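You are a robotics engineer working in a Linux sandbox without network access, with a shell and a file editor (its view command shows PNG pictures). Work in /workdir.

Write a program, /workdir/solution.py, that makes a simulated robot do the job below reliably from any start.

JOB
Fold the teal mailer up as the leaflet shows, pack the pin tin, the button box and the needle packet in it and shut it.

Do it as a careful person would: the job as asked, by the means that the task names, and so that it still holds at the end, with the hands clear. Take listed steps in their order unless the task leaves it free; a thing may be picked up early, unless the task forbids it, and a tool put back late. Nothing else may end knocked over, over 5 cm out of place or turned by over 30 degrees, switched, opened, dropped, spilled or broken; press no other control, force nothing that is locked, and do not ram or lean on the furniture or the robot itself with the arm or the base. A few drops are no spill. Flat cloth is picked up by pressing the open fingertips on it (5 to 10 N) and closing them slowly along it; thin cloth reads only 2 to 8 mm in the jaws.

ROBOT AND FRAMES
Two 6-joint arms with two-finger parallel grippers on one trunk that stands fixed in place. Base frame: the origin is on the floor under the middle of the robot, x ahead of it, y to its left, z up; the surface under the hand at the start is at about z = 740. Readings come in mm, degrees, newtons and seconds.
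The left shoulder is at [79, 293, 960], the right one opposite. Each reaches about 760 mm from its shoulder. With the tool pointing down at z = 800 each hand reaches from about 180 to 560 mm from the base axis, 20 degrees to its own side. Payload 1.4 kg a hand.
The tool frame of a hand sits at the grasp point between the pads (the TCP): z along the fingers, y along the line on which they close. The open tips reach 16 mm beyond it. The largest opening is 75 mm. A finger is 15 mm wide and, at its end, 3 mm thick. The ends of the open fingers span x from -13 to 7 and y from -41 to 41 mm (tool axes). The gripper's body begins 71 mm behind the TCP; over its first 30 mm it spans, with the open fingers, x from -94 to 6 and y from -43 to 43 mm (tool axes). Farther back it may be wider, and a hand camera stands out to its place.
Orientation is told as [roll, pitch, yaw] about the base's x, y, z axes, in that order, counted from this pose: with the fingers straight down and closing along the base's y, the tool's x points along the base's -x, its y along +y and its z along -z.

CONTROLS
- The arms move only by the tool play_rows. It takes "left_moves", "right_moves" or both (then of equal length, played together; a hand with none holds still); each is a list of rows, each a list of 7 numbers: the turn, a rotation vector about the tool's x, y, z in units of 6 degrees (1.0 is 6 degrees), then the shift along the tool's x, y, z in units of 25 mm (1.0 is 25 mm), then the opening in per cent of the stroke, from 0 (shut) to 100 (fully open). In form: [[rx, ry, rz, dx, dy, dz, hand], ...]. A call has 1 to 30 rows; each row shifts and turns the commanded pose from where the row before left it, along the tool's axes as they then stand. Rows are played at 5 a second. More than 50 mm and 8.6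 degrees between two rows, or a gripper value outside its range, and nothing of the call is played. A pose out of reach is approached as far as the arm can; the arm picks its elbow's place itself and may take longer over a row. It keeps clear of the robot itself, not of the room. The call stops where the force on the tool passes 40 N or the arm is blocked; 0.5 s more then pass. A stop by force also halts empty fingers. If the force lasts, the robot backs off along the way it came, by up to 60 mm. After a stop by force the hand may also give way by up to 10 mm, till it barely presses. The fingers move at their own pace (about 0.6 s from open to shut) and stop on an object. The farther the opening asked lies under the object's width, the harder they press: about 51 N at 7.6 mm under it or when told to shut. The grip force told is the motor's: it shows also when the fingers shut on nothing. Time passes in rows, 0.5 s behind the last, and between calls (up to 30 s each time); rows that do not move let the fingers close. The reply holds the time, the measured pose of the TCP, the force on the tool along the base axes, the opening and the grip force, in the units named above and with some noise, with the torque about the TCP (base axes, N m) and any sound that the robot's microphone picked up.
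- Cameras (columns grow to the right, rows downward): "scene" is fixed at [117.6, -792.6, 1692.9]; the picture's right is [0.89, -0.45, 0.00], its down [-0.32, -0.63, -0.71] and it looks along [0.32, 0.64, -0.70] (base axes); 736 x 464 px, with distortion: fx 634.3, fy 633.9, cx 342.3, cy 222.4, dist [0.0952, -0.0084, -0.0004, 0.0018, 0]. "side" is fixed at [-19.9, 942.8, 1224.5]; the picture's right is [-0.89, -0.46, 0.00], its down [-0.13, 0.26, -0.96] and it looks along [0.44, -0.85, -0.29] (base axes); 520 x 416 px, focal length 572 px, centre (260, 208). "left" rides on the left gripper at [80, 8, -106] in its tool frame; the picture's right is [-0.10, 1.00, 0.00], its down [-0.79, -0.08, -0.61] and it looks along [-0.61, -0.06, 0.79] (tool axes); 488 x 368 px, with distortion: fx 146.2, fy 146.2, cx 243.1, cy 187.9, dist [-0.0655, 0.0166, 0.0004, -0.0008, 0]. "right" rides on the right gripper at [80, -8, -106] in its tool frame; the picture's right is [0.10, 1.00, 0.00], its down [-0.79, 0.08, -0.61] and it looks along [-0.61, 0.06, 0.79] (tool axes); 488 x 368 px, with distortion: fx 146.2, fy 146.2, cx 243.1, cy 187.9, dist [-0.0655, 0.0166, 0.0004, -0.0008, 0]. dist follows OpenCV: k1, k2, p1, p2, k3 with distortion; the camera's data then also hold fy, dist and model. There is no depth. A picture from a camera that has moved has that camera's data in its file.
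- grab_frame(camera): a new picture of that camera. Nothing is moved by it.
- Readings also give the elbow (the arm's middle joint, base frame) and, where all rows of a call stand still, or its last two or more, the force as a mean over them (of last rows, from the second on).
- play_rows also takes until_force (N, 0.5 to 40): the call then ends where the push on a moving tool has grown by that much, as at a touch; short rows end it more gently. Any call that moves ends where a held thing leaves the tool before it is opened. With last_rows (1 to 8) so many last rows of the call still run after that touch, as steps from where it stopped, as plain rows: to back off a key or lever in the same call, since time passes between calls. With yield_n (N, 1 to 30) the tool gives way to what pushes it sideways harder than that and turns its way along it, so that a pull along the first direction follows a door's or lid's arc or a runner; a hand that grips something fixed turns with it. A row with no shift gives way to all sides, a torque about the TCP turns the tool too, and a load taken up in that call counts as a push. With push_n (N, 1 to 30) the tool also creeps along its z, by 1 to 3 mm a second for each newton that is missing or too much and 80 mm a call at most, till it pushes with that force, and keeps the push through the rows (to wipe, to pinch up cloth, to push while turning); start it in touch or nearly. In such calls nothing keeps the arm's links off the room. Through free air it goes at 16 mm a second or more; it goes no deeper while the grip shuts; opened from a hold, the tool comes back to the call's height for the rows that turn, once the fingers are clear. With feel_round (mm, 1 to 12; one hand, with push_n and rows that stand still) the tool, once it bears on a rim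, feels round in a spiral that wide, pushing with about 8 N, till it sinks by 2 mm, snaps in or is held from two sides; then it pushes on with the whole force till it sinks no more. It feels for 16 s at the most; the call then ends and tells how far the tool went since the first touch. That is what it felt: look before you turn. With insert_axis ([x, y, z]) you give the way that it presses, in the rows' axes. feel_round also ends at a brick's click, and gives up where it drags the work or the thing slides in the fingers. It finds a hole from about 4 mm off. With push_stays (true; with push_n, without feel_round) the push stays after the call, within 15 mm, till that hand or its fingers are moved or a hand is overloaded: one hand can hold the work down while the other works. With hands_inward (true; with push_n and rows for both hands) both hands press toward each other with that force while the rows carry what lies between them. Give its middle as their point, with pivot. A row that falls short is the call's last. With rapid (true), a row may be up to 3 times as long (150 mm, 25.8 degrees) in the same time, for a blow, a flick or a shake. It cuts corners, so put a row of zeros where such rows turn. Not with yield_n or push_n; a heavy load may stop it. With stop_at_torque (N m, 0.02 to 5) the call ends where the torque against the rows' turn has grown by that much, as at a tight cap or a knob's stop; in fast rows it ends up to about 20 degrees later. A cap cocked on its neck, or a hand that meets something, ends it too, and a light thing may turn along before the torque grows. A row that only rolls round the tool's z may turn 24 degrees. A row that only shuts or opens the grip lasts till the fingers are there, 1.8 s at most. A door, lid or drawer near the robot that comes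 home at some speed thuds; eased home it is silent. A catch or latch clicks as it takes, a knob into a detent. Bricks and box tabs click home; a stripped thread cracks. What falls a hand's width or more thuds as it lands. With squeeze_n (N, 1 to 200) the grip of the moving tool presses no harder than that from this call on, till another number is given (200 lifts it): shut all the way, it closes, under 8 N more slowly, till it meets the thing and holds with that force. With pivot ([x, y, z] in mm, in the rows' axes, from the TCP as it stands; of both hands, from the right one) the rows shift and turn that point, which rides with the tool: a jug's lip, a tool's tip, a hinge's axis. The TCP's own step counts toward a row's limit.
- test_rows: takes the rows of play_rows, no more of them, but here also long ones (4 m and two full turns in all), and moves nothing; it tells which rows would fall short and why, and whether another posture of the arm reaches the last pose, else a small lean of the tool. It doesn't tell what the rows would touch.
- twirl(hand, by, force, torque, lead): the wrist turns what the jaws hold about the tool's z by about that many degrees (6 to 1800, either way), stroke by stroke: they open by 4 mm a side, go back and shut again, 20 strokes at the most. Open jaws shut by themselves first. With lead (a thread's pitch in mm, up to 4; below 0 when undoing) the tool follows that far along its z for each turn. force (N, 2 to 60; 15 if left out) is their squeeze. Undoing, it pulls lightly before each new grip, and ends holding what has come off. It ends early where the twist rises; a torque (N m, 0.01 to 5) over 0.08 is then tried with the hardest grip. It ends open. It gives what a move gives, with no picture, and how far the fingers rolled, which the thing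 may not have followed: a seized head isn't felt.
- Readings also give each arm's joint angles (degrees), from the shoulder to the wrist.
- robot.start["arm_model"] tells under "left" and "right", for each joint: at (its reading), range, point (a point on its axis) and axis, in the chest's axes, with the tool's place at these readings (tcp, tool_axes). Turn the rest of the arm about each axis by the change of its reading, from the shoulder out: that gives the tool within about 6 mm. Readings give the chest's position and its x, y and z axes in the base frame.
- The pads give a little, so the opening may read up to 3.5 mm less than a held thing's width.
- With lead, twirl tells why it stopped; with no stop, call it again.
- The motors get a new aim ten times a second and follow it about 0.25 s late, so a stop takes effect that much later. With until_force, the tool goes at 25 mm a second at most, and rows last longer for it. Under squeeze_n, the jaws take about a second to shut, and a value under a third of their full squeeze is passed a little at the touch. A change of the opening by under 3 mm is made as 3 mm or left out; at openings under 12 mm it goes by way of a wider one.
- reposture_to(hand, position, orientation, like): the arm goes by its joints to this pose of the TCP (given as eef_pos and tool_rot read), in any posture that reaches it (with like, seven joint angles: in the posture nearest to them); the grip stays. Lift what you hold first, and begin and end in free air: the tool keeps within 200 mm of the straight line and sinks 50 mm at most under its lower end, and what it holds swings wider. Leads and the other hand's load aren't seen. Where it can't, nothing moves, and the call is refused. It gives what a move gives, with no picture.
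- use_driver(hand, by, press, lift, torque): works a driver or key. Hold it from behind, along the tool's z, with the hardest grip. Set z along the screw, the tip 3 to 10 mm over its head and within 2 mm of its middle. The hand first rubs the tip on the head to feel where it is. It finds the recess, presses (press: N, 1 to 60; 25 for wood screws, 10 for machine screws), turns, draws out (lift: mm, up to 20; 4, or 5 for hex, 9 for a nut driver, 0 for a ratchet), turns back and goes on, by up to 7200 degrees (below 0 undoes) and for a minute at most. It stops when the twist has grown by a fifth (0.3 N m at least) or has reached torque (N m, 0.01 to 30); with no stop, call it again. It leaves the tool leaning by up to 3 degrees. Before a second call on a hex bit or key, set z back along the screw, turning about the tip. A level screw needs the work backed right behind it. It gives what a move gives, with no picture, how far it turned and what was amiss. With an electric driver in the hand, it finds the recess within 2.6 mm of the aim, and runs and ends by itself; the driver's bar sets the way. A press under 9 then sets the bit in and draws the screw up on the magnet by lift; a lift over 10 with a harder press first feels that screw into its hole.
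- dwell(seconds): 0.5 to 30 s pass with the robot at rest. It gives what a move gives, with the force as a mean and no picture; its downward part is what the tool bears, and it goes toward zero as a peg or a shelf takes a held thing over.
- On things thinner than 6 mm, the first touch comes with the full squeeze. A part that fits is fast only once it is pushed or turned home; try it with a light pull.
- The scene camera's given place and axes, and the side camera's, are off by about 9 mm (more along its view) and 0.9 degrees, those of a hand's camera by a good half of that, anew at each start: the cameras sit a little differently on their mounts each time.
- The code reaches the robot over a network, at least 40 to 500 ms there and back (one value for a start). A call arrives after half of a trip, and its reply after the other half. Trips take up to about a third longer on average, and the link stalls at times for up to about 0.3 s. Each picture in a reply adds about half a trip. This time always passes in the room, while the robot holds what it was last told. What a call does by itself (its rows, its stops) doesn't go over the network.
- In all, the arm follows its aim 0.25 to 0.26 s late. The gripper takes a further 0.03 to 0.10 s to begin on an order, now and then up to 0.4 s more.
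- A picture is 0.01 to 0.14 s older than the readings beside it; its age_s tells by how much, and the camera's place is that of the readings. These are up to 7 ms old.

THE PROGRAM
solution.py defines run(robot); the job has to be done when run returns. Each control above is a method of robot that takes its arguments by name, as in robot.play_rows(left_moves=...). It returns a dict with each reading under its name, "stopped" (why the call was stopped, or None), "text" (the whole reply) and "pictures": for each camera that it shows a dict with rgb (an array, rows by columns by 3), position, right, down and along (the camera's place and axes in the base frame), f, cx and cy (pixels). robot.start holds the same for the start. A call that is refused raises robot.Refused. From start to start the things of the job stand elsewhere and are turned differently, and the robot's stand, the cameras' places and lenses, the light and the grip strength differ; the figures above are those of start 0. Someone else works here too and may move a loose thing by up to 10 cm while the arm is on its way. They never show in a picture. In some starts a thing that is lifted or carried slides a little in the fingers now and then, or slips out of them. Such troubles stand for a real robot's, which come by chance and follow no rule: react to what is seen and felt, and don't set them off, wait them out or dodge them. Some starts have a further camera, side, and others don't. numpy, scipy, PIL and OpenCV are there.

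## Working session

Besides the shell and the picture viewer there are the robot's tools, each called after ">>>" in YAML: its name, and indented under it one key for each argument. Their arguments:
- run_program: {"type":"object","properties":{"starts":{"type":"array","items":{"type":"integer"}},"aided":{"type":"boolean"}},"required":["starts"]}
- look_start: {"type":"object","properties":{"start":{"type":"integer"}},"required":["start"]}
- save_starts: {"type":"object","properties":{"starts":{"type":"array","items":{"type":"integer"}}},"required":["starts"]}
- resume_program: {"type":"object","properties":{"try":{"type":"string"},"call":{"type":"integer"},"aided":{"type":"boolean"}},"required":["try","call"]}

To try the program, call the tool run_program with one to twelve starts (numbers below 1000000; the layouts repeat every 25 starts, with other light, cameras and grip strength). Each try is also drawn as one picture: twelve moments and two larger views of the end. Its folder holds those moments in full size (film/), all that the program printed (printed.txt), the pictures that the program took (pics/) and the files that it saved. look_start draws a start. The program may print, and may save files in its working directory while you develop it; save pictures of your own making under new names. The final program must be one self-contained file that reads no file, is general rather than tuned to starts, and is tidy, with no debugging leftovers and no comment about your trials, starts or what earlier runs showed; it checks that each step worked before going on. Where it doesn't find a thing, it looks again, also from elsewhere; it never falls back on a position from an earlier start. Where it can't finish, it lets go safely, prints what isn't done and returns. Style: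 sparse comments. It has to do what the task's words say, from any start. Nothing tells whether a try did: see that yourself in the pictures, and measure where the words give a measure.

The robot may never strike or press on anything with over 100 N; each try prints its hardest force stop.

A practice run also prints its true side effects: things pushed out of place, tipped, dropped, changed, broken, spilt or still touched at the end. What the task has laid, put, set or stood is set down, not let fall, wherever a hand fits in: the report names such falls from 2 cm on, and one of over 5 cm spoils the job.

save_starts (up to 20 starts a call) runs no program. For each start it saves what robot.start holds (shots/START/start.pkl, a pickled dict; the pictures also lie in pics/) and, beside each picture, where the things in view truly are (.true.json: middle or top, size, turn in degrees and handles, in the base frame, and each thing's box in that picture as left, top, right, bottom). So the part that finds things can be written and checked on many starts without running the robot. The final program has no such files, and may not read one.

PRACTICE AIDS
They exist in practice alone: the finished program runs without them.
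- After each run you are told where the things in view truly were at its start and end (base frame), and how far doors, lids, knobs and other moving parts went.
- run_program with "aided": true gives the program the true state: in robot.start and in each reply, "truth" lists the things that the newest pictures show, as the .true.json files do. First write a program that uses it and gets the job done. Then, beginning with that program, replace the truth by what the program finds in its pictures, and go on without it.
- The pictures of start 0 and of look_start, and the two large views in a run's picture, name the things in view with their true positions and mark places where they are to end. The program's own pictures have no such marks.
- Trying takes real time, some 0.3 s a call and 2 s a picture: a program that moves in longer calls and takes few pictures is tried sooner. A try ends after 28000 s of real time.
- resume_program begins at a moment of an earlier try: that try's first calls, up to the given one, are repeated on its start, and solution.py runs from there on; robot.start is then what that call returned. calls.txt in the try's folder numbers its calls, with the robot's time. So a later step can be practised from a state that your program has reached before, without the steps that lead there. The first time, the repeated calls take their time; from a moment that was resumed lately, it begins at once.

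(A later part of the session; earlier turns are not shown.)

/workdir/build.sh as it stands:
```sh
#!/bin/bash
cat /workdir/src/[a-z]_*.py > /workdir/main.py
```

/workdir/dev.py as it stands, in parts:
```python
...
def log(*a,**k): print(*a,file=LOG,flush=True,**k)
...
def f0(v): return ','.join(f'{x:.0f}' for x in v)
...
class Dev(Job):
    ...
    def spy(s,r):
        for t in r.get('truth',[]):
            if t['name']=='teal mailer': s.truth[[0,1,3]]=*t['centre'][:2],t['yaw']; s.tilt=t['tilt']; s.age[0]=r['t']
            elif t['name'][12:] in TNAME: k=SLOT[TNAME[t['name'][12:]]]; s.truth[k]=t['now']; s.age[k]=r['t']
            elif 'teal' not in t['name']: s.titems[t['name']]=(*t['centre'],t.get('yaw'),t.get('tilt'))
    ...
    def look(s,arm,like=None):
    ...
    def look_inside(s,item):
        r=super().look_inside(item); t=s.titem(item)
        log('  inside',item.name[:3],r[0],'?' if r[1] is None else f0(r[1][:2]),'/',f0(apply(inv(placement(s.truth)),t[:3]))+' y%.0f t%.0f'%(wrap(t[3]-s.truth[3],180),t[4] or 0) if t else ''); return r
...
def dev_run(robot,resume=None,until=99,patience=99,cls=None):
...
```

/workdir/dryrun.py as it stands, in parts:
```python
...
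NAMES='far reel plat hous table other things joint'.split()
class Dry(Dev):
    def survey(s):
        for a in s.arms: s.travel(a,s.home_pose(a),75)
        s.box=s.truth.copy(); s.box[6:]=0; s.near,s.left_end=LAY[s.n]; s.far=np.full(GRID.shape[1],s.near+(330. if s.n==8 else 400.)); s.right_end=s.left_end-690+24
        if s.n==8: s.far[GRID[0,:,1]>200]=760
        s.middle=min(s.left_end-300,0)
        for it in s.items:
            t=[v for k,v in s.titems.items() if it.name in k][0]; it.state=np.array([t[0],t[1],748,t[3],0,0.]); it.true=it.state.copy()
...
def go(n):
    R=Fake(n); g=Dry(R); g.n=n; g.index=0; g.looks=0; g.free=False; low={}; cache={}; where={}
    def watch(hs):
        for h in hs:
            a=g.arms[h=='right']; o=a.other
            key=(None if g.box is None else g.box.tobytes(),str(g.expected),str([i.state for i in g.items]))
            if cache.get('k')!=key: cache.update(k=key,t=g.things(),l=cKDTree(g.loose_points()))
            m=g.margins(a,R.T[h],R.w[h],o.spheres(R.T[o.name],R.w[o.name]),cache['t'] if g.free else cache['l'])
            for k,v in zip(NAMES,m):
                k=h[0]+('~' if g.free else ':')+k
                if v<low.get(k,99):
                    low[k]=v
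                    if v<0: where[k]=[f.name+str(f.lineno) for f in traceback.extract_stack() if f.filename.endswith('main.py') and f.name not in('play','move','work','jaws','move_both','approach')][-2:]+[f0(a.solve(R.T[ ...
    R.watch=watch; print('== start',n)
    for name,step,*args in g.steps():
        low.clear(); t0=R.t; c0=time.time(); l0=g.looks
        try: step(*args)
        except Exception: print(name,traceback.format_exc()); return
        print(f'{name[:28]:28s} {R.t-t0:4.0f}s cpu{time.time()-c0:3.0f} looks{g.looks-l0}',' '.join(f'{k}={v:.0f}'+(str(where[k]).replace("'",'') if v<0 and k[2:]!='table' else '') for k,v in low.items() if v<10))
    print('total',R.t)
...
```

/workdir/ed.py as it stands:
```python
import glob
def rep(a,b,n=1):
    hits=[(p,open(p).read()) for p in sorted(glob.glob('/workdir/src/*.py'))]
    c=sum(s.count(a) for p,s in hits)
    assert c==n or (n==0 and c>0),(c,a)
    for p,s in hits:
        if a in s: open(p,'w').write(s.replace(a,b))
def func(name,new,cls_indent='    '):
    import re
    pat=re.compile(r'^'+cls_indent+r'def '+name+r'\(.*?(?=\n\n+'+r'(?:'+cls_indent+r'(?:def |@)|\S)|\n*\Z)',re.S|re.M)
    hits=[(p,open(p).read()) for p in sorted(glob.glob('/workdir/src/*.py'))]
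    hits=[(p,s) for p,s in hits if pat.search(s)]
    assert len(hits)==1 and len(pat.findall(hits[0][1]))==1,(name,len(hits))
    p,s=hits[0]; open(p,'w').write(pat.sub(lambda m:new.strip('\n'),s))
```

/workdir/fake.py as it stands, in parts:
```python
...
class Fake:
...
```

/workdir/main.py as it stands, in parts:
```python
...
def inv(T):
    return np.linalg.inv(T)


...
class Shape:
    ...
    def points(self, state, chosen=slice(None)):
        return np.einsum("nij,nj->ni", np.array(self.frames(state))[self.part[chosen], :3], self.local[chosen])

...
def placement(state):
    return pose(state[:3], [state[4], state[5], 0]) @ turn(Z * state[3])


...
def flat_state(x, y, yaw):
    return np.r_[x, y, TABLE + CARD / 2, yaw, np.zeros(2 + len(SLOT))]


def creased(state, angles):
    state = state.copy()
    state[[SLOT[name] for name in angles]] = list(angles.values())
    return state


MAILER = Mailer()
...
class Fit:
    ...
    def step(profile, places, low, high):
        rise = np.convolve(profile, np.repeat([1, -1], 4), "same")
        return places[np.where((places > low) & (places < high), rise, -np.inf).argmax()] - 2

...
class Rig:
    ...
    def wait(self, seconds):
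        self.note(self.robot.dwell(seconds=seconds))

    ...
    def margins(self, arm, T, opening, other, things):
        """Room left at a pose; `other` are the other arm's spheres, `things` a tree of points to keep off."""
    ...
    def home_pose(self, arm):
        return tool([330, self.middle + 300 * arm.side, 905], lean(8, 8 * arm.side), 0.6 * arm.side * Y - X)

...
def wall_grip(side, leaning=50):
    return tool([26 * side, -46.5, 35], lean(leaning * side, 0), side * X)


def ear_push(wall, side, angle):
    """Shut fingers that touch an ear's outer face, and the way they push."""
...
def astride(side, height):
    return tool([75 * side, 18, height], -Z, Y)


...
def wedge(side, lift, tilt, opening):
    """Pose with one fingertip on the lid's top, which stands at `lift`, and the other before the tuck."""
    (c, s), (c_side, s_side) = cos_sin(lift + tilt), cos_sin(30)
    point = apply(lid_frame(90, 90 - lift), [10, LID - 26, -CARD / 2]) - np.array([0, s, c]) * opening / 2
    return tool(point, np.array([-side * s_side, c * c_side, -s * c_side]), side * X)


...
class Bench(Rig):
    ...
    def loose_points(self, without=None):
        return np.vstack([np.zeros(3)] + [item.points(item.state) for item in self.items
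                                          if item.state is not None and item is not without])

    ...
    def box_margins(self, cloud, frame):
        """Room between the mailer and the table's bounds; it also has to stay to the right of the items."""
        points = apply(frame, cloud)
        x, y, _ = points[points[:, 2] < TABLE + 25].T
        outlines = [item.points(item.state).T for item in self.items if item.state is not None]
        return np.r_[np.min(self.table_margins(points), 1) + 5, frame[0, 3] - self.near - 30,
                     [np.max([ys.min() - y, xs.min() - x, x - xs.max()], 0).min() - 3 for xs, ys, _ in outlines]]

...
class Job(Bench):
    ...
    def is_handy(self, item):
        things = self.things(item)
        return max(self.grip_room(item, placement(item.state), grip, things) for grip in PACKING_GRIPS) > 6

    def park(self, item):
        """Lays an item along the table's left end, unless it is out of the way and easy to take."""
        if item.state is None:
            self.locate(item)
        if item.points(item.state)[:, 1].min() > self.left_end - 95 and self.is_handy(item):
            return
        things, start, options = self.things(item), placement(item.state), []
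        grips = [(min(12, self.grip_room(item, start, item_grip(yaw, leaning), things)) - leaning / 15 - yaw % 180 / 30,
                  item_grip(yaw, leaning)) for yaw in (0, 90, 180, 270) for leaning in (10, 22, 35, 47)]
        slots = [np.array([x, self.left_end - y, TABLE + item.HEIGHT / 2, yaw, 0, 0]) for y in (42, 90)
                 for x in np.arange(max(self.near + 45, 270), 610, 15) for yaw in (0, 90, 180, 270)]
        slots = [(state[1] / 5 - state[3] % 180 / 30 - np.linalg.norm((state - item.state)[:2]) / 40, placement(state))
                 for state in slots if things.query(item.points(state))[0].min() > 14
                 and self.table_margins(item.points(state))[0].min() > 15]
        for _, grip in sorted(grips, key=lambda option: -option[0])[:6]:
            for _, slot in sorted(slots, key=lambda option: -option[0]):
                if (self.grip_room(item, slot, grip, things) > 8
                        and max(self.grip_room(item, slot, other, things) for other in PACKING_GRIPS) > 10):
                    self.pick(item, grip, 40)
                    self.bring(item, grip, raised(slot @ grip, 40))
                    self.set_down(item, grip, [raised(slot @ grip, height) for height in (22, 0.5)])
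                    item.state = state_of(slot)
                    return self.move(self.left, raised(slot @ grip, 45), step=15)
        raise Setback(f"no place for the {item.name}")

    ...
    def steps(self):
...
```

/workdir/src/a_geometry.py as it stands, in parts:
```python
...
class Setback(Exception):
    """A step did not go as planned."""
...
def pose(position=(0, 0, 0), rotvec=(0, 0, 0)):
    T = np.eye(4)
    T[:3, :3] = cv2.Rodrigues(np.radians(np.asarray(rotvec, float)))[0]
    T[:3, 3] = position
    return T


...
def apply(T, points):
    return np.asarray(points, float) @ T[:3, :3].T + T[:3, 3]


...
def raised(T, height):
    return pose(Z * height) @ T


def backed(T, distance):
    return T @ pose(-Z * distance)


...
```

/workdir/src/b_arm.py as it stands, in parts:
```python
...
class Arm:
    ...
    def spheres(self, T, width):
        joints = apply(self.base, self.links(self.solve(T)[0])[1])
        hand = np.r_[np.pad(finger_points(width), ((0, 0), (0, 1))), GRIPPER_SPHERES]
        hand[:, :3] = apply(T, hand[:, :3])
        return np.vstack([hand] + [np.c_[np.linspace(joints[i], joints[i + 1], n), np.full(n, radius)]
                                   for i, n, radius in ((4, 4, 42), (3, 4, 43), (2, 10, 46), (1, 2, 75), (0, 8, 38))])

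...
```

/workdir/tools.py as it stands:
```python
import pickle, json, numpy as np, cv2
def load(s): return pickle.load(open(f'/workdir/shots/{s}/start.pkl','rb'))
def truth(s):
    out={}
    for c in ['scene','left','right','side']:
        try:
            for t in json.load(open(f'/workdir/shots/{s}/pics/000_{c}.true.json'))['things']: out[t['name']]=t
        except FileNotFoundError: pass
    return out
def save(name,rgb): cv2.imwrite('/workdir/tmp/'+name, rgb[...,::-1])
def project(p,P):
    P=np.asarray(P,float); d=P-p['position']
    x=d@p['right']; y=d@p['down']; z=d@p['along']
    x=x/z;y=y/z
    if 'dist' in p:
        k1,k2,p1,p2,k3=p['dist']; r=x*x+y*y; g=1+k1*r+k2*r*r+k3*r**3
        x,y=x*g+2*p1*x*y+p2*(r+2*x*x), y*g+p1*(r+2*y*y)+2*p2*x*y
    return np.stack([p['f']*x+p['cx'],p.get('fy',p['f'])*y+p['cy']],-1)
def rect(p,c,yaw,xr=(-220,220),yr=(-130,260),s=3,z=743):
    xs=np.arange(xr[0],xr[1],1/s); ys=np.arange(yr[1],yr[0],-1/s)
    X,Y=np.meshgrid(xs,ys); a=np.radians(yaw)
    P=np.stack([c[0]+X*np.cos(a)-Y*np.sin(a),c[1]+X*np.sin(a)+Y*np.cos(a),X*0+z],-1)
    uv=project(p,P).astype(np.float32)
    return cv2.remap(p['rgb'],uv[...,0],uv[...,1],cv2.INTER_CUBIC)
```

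```bash
cd /workdir && sed -i 's/s.right_end=s.left_end-690+24/s.right_end=s.left_end-725+24/' dryrun.py && cat > tmp/land.py <<'E'
import sys; sys.path.insert(0,'/workdir'); n=int(sys.argv[1]); sys.argv=sys.argv[:1]
exec(open('/workdir/dryrun.py').read())
R=Fake(n); g=Dry(R); g.n=n; g.index=0; g.looks=0; g.free=False; R.watch=lambda h:0
for name,step,*a in g.steps()[:4]: step(*a)
print([f0(i.state[[0,1,3]]) for i in g.items])
g.box=creased(flat_state(420,-150,90),{'back':86,'lid':-40,'front':86,('back ear',-1):90,('front ear',-1):90,('back ear',1):-28})
arm=g.left; side=1; outward=pose(30*X)
loose=cKDTree(g.loose_points()); cloud=apply(inv(g.frame),MAILER.points(g.box)[::3])
for wall in('back','front'):
  poses=[raised(outward@ear_push(wall,side,-24)[0],110),outward@ear_push(wall,side,-24)[0]]+[ear_push(wall,side,a)[0] for a in(0,90,155)]
  print(wall,NAMES)
  for place in [(431,-230,76),(420,-180,76),(420,-150,76),(420,-150,90),(420,-130,90),(450,-150,90),(390,-150,90),(420,-150,105),(420,-80,90)]:
    F=placement(flat_state(*place)); hold=wall_grip(-1); other=g.right.spheres(F@hold,3)
    m=np.min([g.margins(arm,F@T,0,other,loose) for T in poses],0)
    print(place,m.clip(max=99).round(),g.margins(g.right,F@hold,3,g.left.spheres(g.home_pose(arm),3),loose).clip(max=99).round(),g.box_margins(cloud,F).clip(max=99).round())
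E
python3 tmp/land.py 20
```

```text
Traceback (most recent call last):
  File "/workdir/tmp/land.py", line 3, in <module>
    R=Fake(n); g=Dry(R); g.n=n; g.index=0; g.looks=0; g.free=False; R.watch=lambda h:0
  File "/workdir/fake.py", line 8, in __init__
    s.start=tools.load(n); s.start['truth']=list(tools.truth(n).values()); s.A={h:Arm(h,s.start) for h in('left','right')}
            ~~~~~~~~~~^^^
  File "/workdir/tools.py", line 2, in load
    def load(s): return pickle.load(open(f'/workdir/shots/{s}/start.pkl','rb'))
                                    ~~~~^^^^^^^^^^^^^^^^^^^^^^^^^^^^^^^^^^^^^^
FileNotFoundError: [Errno 2] No such file or directory: '/workdir/shots/right/start.pkl'
```

```bash
cd /workdir && sed -i 's/n=int(sys.argv\[1\]); sys.argv/NN=int(sys.argv[1]); sys.argv/; s/R=Fake(n); g=Dry(R); g.n=n/R=Fake(NN); g=Dry(R); g.n=NN/' tmp/land.py; python3 tmp/land.py 20
```

```text
['488,73,-140', '400,88,180', '340,88,90']
back ['far', 'reel', 'plat', 'hous', 'table', 'other', 'things', 'joint']
(431, -230, 76) [99. 99. 50. 99. 22. 60. 26. 20.] [99. 99. 50. 99. 45. 99. 99. 98.] [99. 99. 96. 99. 73. 99. 88.]
(420, -180, 76) [99. 99. 50. 99. 22. 60.  3. 33.] [99. 99. 50. 99. 45. 99. 99. 99.] [99. 99. 85. 99. 23. 52. 64.]
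(420, -150, 76) [99. 99. 50. 99. 22. 60.  3. 43.] [99. 99. 50. 99. 45. 99. 99. 99.] [99. 99. 85. 99. -0. 22. 57.]
(420, -150, 90) [ 99.  99.  50.  99.  22.  60.   6. -15.] [99. 99. 50. 99. 45. 99. 99. 92.] [99. 99. 91. 99. -4. 25. 22.]
(420, -130, 90) [99. 99. 50. 99. 22. 60.  4. -8.] [99. 99. 50. 99. 45. 99. 99. 99.] [99. 99. 91. 99. -9.  5. 22.]
(450, -150, 90) [99. 99. 50. 99. 22. 60.  3. -8.] [99. 99. 50. 99. 45. 99. 99. 92.] [99. 99. 99. 99. -4. 25. 51.]
(390, -150, 90) [ 99.  99.  45.  99.  22.  60.   3. -24.] [99. 99. 50. 99. 45. 99. 99. 93.] [99. 99. 61. 99. 20. 25. 11.]
(420, -150, 105) [ 99.  99.  22.  99.  22.  60.   9. -78.] [99. 99. 50. 99. 45. 99. 99. 33.] [99. 99. 85. 99. 31. 22. 19.]
(420, -80, 90) [99. 99. 50. 99. 22. 60.  1. 12.] [99. 99. 50. 99. 45. 99. 99. 99.] [ 99.  99.  91.  99. -11. -27.  16.]
front ['far', 'reel', 'plat', 'hous', 'table', 'other', 'things', 'joint']
(431, -230, 76) [  77.   99.   33.   99.   22.   53.   43. -143.] [99. 99. 50. 99. 45. 99. 99. 98.] [99. 99. 96. 99. 73. 99. 88.]
(420, -180, 76) [ 74.  99.  50.  99.  22.  53.   3. -58.] [99. 99. 50. 99. 45. 99. 99. 99.] [99. 99. 85. 99. 23. 52. 64.]
(420, -150, 76) [ 71.  99.  50.  99.  22.  53.   3. -31.] [99. 99. 50. 99. 45. 99. 99. 99.] [99. 99. 85. 99. -0. 22. 57.]
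(420, -150, 90) [99. 99. 50. 99. 22. 53.  2. 99.] [99. 99. 50. 99. 45. 99. 99. 92.] [99. 99. 91. 99. -4. 25. 22.]
(420, -130, 90) [99. 99. 50. 99. 22. 53.  1. 99.] [99. 99. 50. 99. 45. 99. 99. 99.] [99. 99. 91. 99. -9.  5. 22.]
(450, -150, 90) [99. 99. 50. 99. 22. 53. -2. 99.] [99. 99. 50. 99. 45. 99. 99. 92.] [99. 99. 99. 99. -4. 25. 51.]
(390, -150, 90) [99. 99. 50. 99. 22. 53.  1. 99.] [99. 99. 50. 99. 45. 99. 99. 93.] [99. 99. 61. 99. 20. 25. 11.]
(420, -150, 105) [99. 99. 50. 99. 22. 53. -1. 99.] [99. 99. 50. 99. 45. 99. 99. 33.] [99. 99. 85. 99. 31. 22. 19.]
(420, -80, 90) [99. 99. 50. 99. 22. 53.  1. 99.] [99. 99. 50. 99. 45. 99. 99. 99.] [ 99.  99.  91.  99. -11. -27.  16.]
```

```bash
cd /workdir && python3 - <<'E'
from ed import *
rep('''    def park(self, item):
''','''    def in_lane(self, points):
        """Whether points lie where the left side flap and the hand under it need room."""
        return bool(((abs(points[:, 0] - 410) < 65) & (points[:, 1] < 200)).any())

    def park(self, item):
''')
rep('''        if item.points(item.state)[:, 1].min() > self.left_end - 95 and self.is_handy(item):
            return
        things, start, options = self.things(item), placement(item.state), []
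''','''        outline = item.points(item.state)
        if outline[:, 1].min() > self.left_end - 95 and not self.in_lane(outline) and self.is_handy(item):
            return
        things, start = self.things(item), placement(item.state)
''')
rep('''        slots = [(state[1] / 5 - state[3] % 180 / 30 - np.linalg.norm((state - item.state)[:2]) / 40, placement(state))
''','''        slots = [(state[1] / 4 - state[3] % 180 / 30 - np.linalg.norm((state - item.state)[:2]) / 60
                  - 9 * self.in_lane(item.points(state)), placement(state))
''')
E
python3 - <<'E'
import sys; sys.path.insert(0,'/workdir')
import tools
for n in range(25):
    t=tools.truth(n); r=[v['centre'] for k,v in t.items() if 'holder' in k]
    print(n,(round(r[0][0]-212),round(r[0][1]+725)) if r else None,end=' ')
E
sed -i "s/^    for name,step,\*args in g.steps():/    for name,step,*args in g.steps():\n        if name.startswith('lay the'): print('    items at',[f0(i.state[[0,1,3]]) for i in g.items])/" dryrun.py
./build.sh; (python3 dryrun.py 20 3 > tmp/dr1.txt 2>&1 & python3 dryrun.py 24 5 > tmp/dr2.txt 2>&1; wait); cat tmp/dr1.txt tmp/dr2.txt | grep -E "==|items|left (side|front|back)|(things|joint|far|reel|plat|hous|other)=-|Error" | sed 's/  */ /g' | cut -c1-200;  cat tmp/dr1.txt tmp/dr2.txt | grep -B1 "left side" | grep carry
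```

```text
0 None 1 None 2 None 3 None 4 None 5 None 6 None 7 None 8 None 9 None 10 None 11 None 12 None 13 None 14 None 15 None 16 None 17 None 18 None 19 None 20 None 21 None 22 None 23 None 24 None == start 20
put the needle packet aside 20s cpu 1 looks0 l:things=-1[park1474, pick1424, 28,64,69,1,81,-8]
 items at ['505,88,180', '325,88,90', '580,88,180']
fold the left back ear 61s cpu 5 looks3 
fold the left front ear 43s cpu 4 looks2 
roll and lock the left side 132s cpu 6 looks3 
== start 3
 items at ['515,138,180', '440,138,0', '590,138,0']
fold the left back ear 68s cpu 6 looks3 l:joint=-0[fold_ear1611, push1368, 32,84,24,66,58,107]
fold the left front ear 45s cpu 4 looks2 
roll and lock the left side 134s cpu 7 looks3 
== start 24
 items at ['315,188,90', '405,188,0', '495,188,90']
fold the back wall 86s cpu 5 looks4 r~plat=-2[take_lid1504, travel821, -25,33,130,34,28,-25] r~reel=6 l:table=-8 r:plat=1 r:reel=7
fold the left back ear 79s cpu 6 looks3 
fold the left front ear 45s cpu 4 looks2 
roll and lock the left side 133s cpu 7 looks3 
== start 5
 items at ['510,138,0', '285,138,90', '375,138,180']
fold the left back ear 63s cpu 5 looks3 
fold the left front ear 45s cpu 4 looks2 
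roll and lock the left side 136s cpu 7 looks3 l:things=9
    carry right 399,-182,98 -> 386,-153,95
    carry right 469,-213,91 -> 399,-138,97
    carry right 412,-179,90 -> 398,-138,98
    carry right 453,-214,89 -> 411,-121,92
```

```bash
cd /workdir && cat > exp.py <<'E'
from dev import *
import tools
def layout(robot):
    c=[t['centre'] for t in robot.start['truth'] if t['name']=='teal mailer'][0]
    return min(range(25),key=lambda n:np.linalg.norm(np.subtract(tools.truth(n)['teal mailer']['centre'],c)))
FAULTS={}
class E1(Dev):
    def __init__(s,robot):
        s.faults=set(FAULTS.get(layout(robot),'').split()); super().__init__(robot)
    def fault(s,k):
        if k in s.faults: s.faults.remove(k); log('  FAULT',k); return True
    def pinch_side(s,arm):
        if s.fault('spring'+arm.name[0]): return s.work(arm,astride(arm.side,80))
        super().pinch_side(arm)
    def jaws(s,arm,opening,rest=3):
        if opening==9.6 and s.fault('wide'+arm.name[0]): opening=12
        super().jaws(arm,opening,rest)
    def lay_in(s,item,grip):
        p=item.place
        if item.name[0]=='b' and s.fault('offset'): item.place=(p[0]+11,p[1])
        try: super().lay_in(item,grip)
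        finally: item.place=p
    def straighten(s,item,state):
        c=s.calls; super().straighten(item,state)
        if s.calls>c: s.look_inside(item)
    def work(s,arm,poses,*a,**k):
        if s.index==21 and a and np.ndim(a[0]) and list(a[0])==[42,55] and s.fault('shut'):
            super().work(arm,[wedge(1,21,45,42),wedge(1,21,58,55),wedge(1,40,45,72),backed(wedge(1,60,40,72),50)],[42,55,72,72],step=8)
            s.wait(3); s.look(arm); raise Setback('test')
        super().work(arm,poses,*a,**k)
E
cat > solution.py <<'E'
import sys; sys.path.insert(0,'/workdir')
from exp import *
FAULTS.update({12:'springl offset',13:'widel shut',2:'springr shut',6:'wider offset'})
def run(robot): dev_run(robot,patience=5,cls=E1)
E
python3 - <<'E'
import sys,os; sys.path.insert(0,'/workdir'); os.chdir('/workdir/tmp')
from fake import *
import solution,exp
for n in (2,6,12,13,20): r=Fake(n); g=exp.E1(r); print(n,g.faults)
E
(./dr 0 8 19 > tmp/dr1.txt & ./dr 1 14 21 > tmp/dr2.txt; wait; cat tmp/dr1.txt tmp/dr2.txt)
```

```text
2 {'springr', 'shut'}
6 {'wider', 'offset'}
12 {'springl', 'offset'}
13 {'widel', 'shut'}
20 set()
== start 0
total 1115.2000000000646
== start 8
fold the back wall 85s cpu 4 looks4 l:table=-10 r:reel=-0[fold_back_wall1535, take_lid1505, -4,54,92,33,26,-4]
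total 1030.4000000000533
== start 19
total 1099.6000000000633
== start 1
fold the right front ear 53s cpu 3 looks2 l:plat=-0[take_wall1321, bear_down1329, 50,26,139,-21,118,31]
total 1079.20000000006
== start 14
total 1081.4000000000608
== start 21
total 1125.400000000065
```

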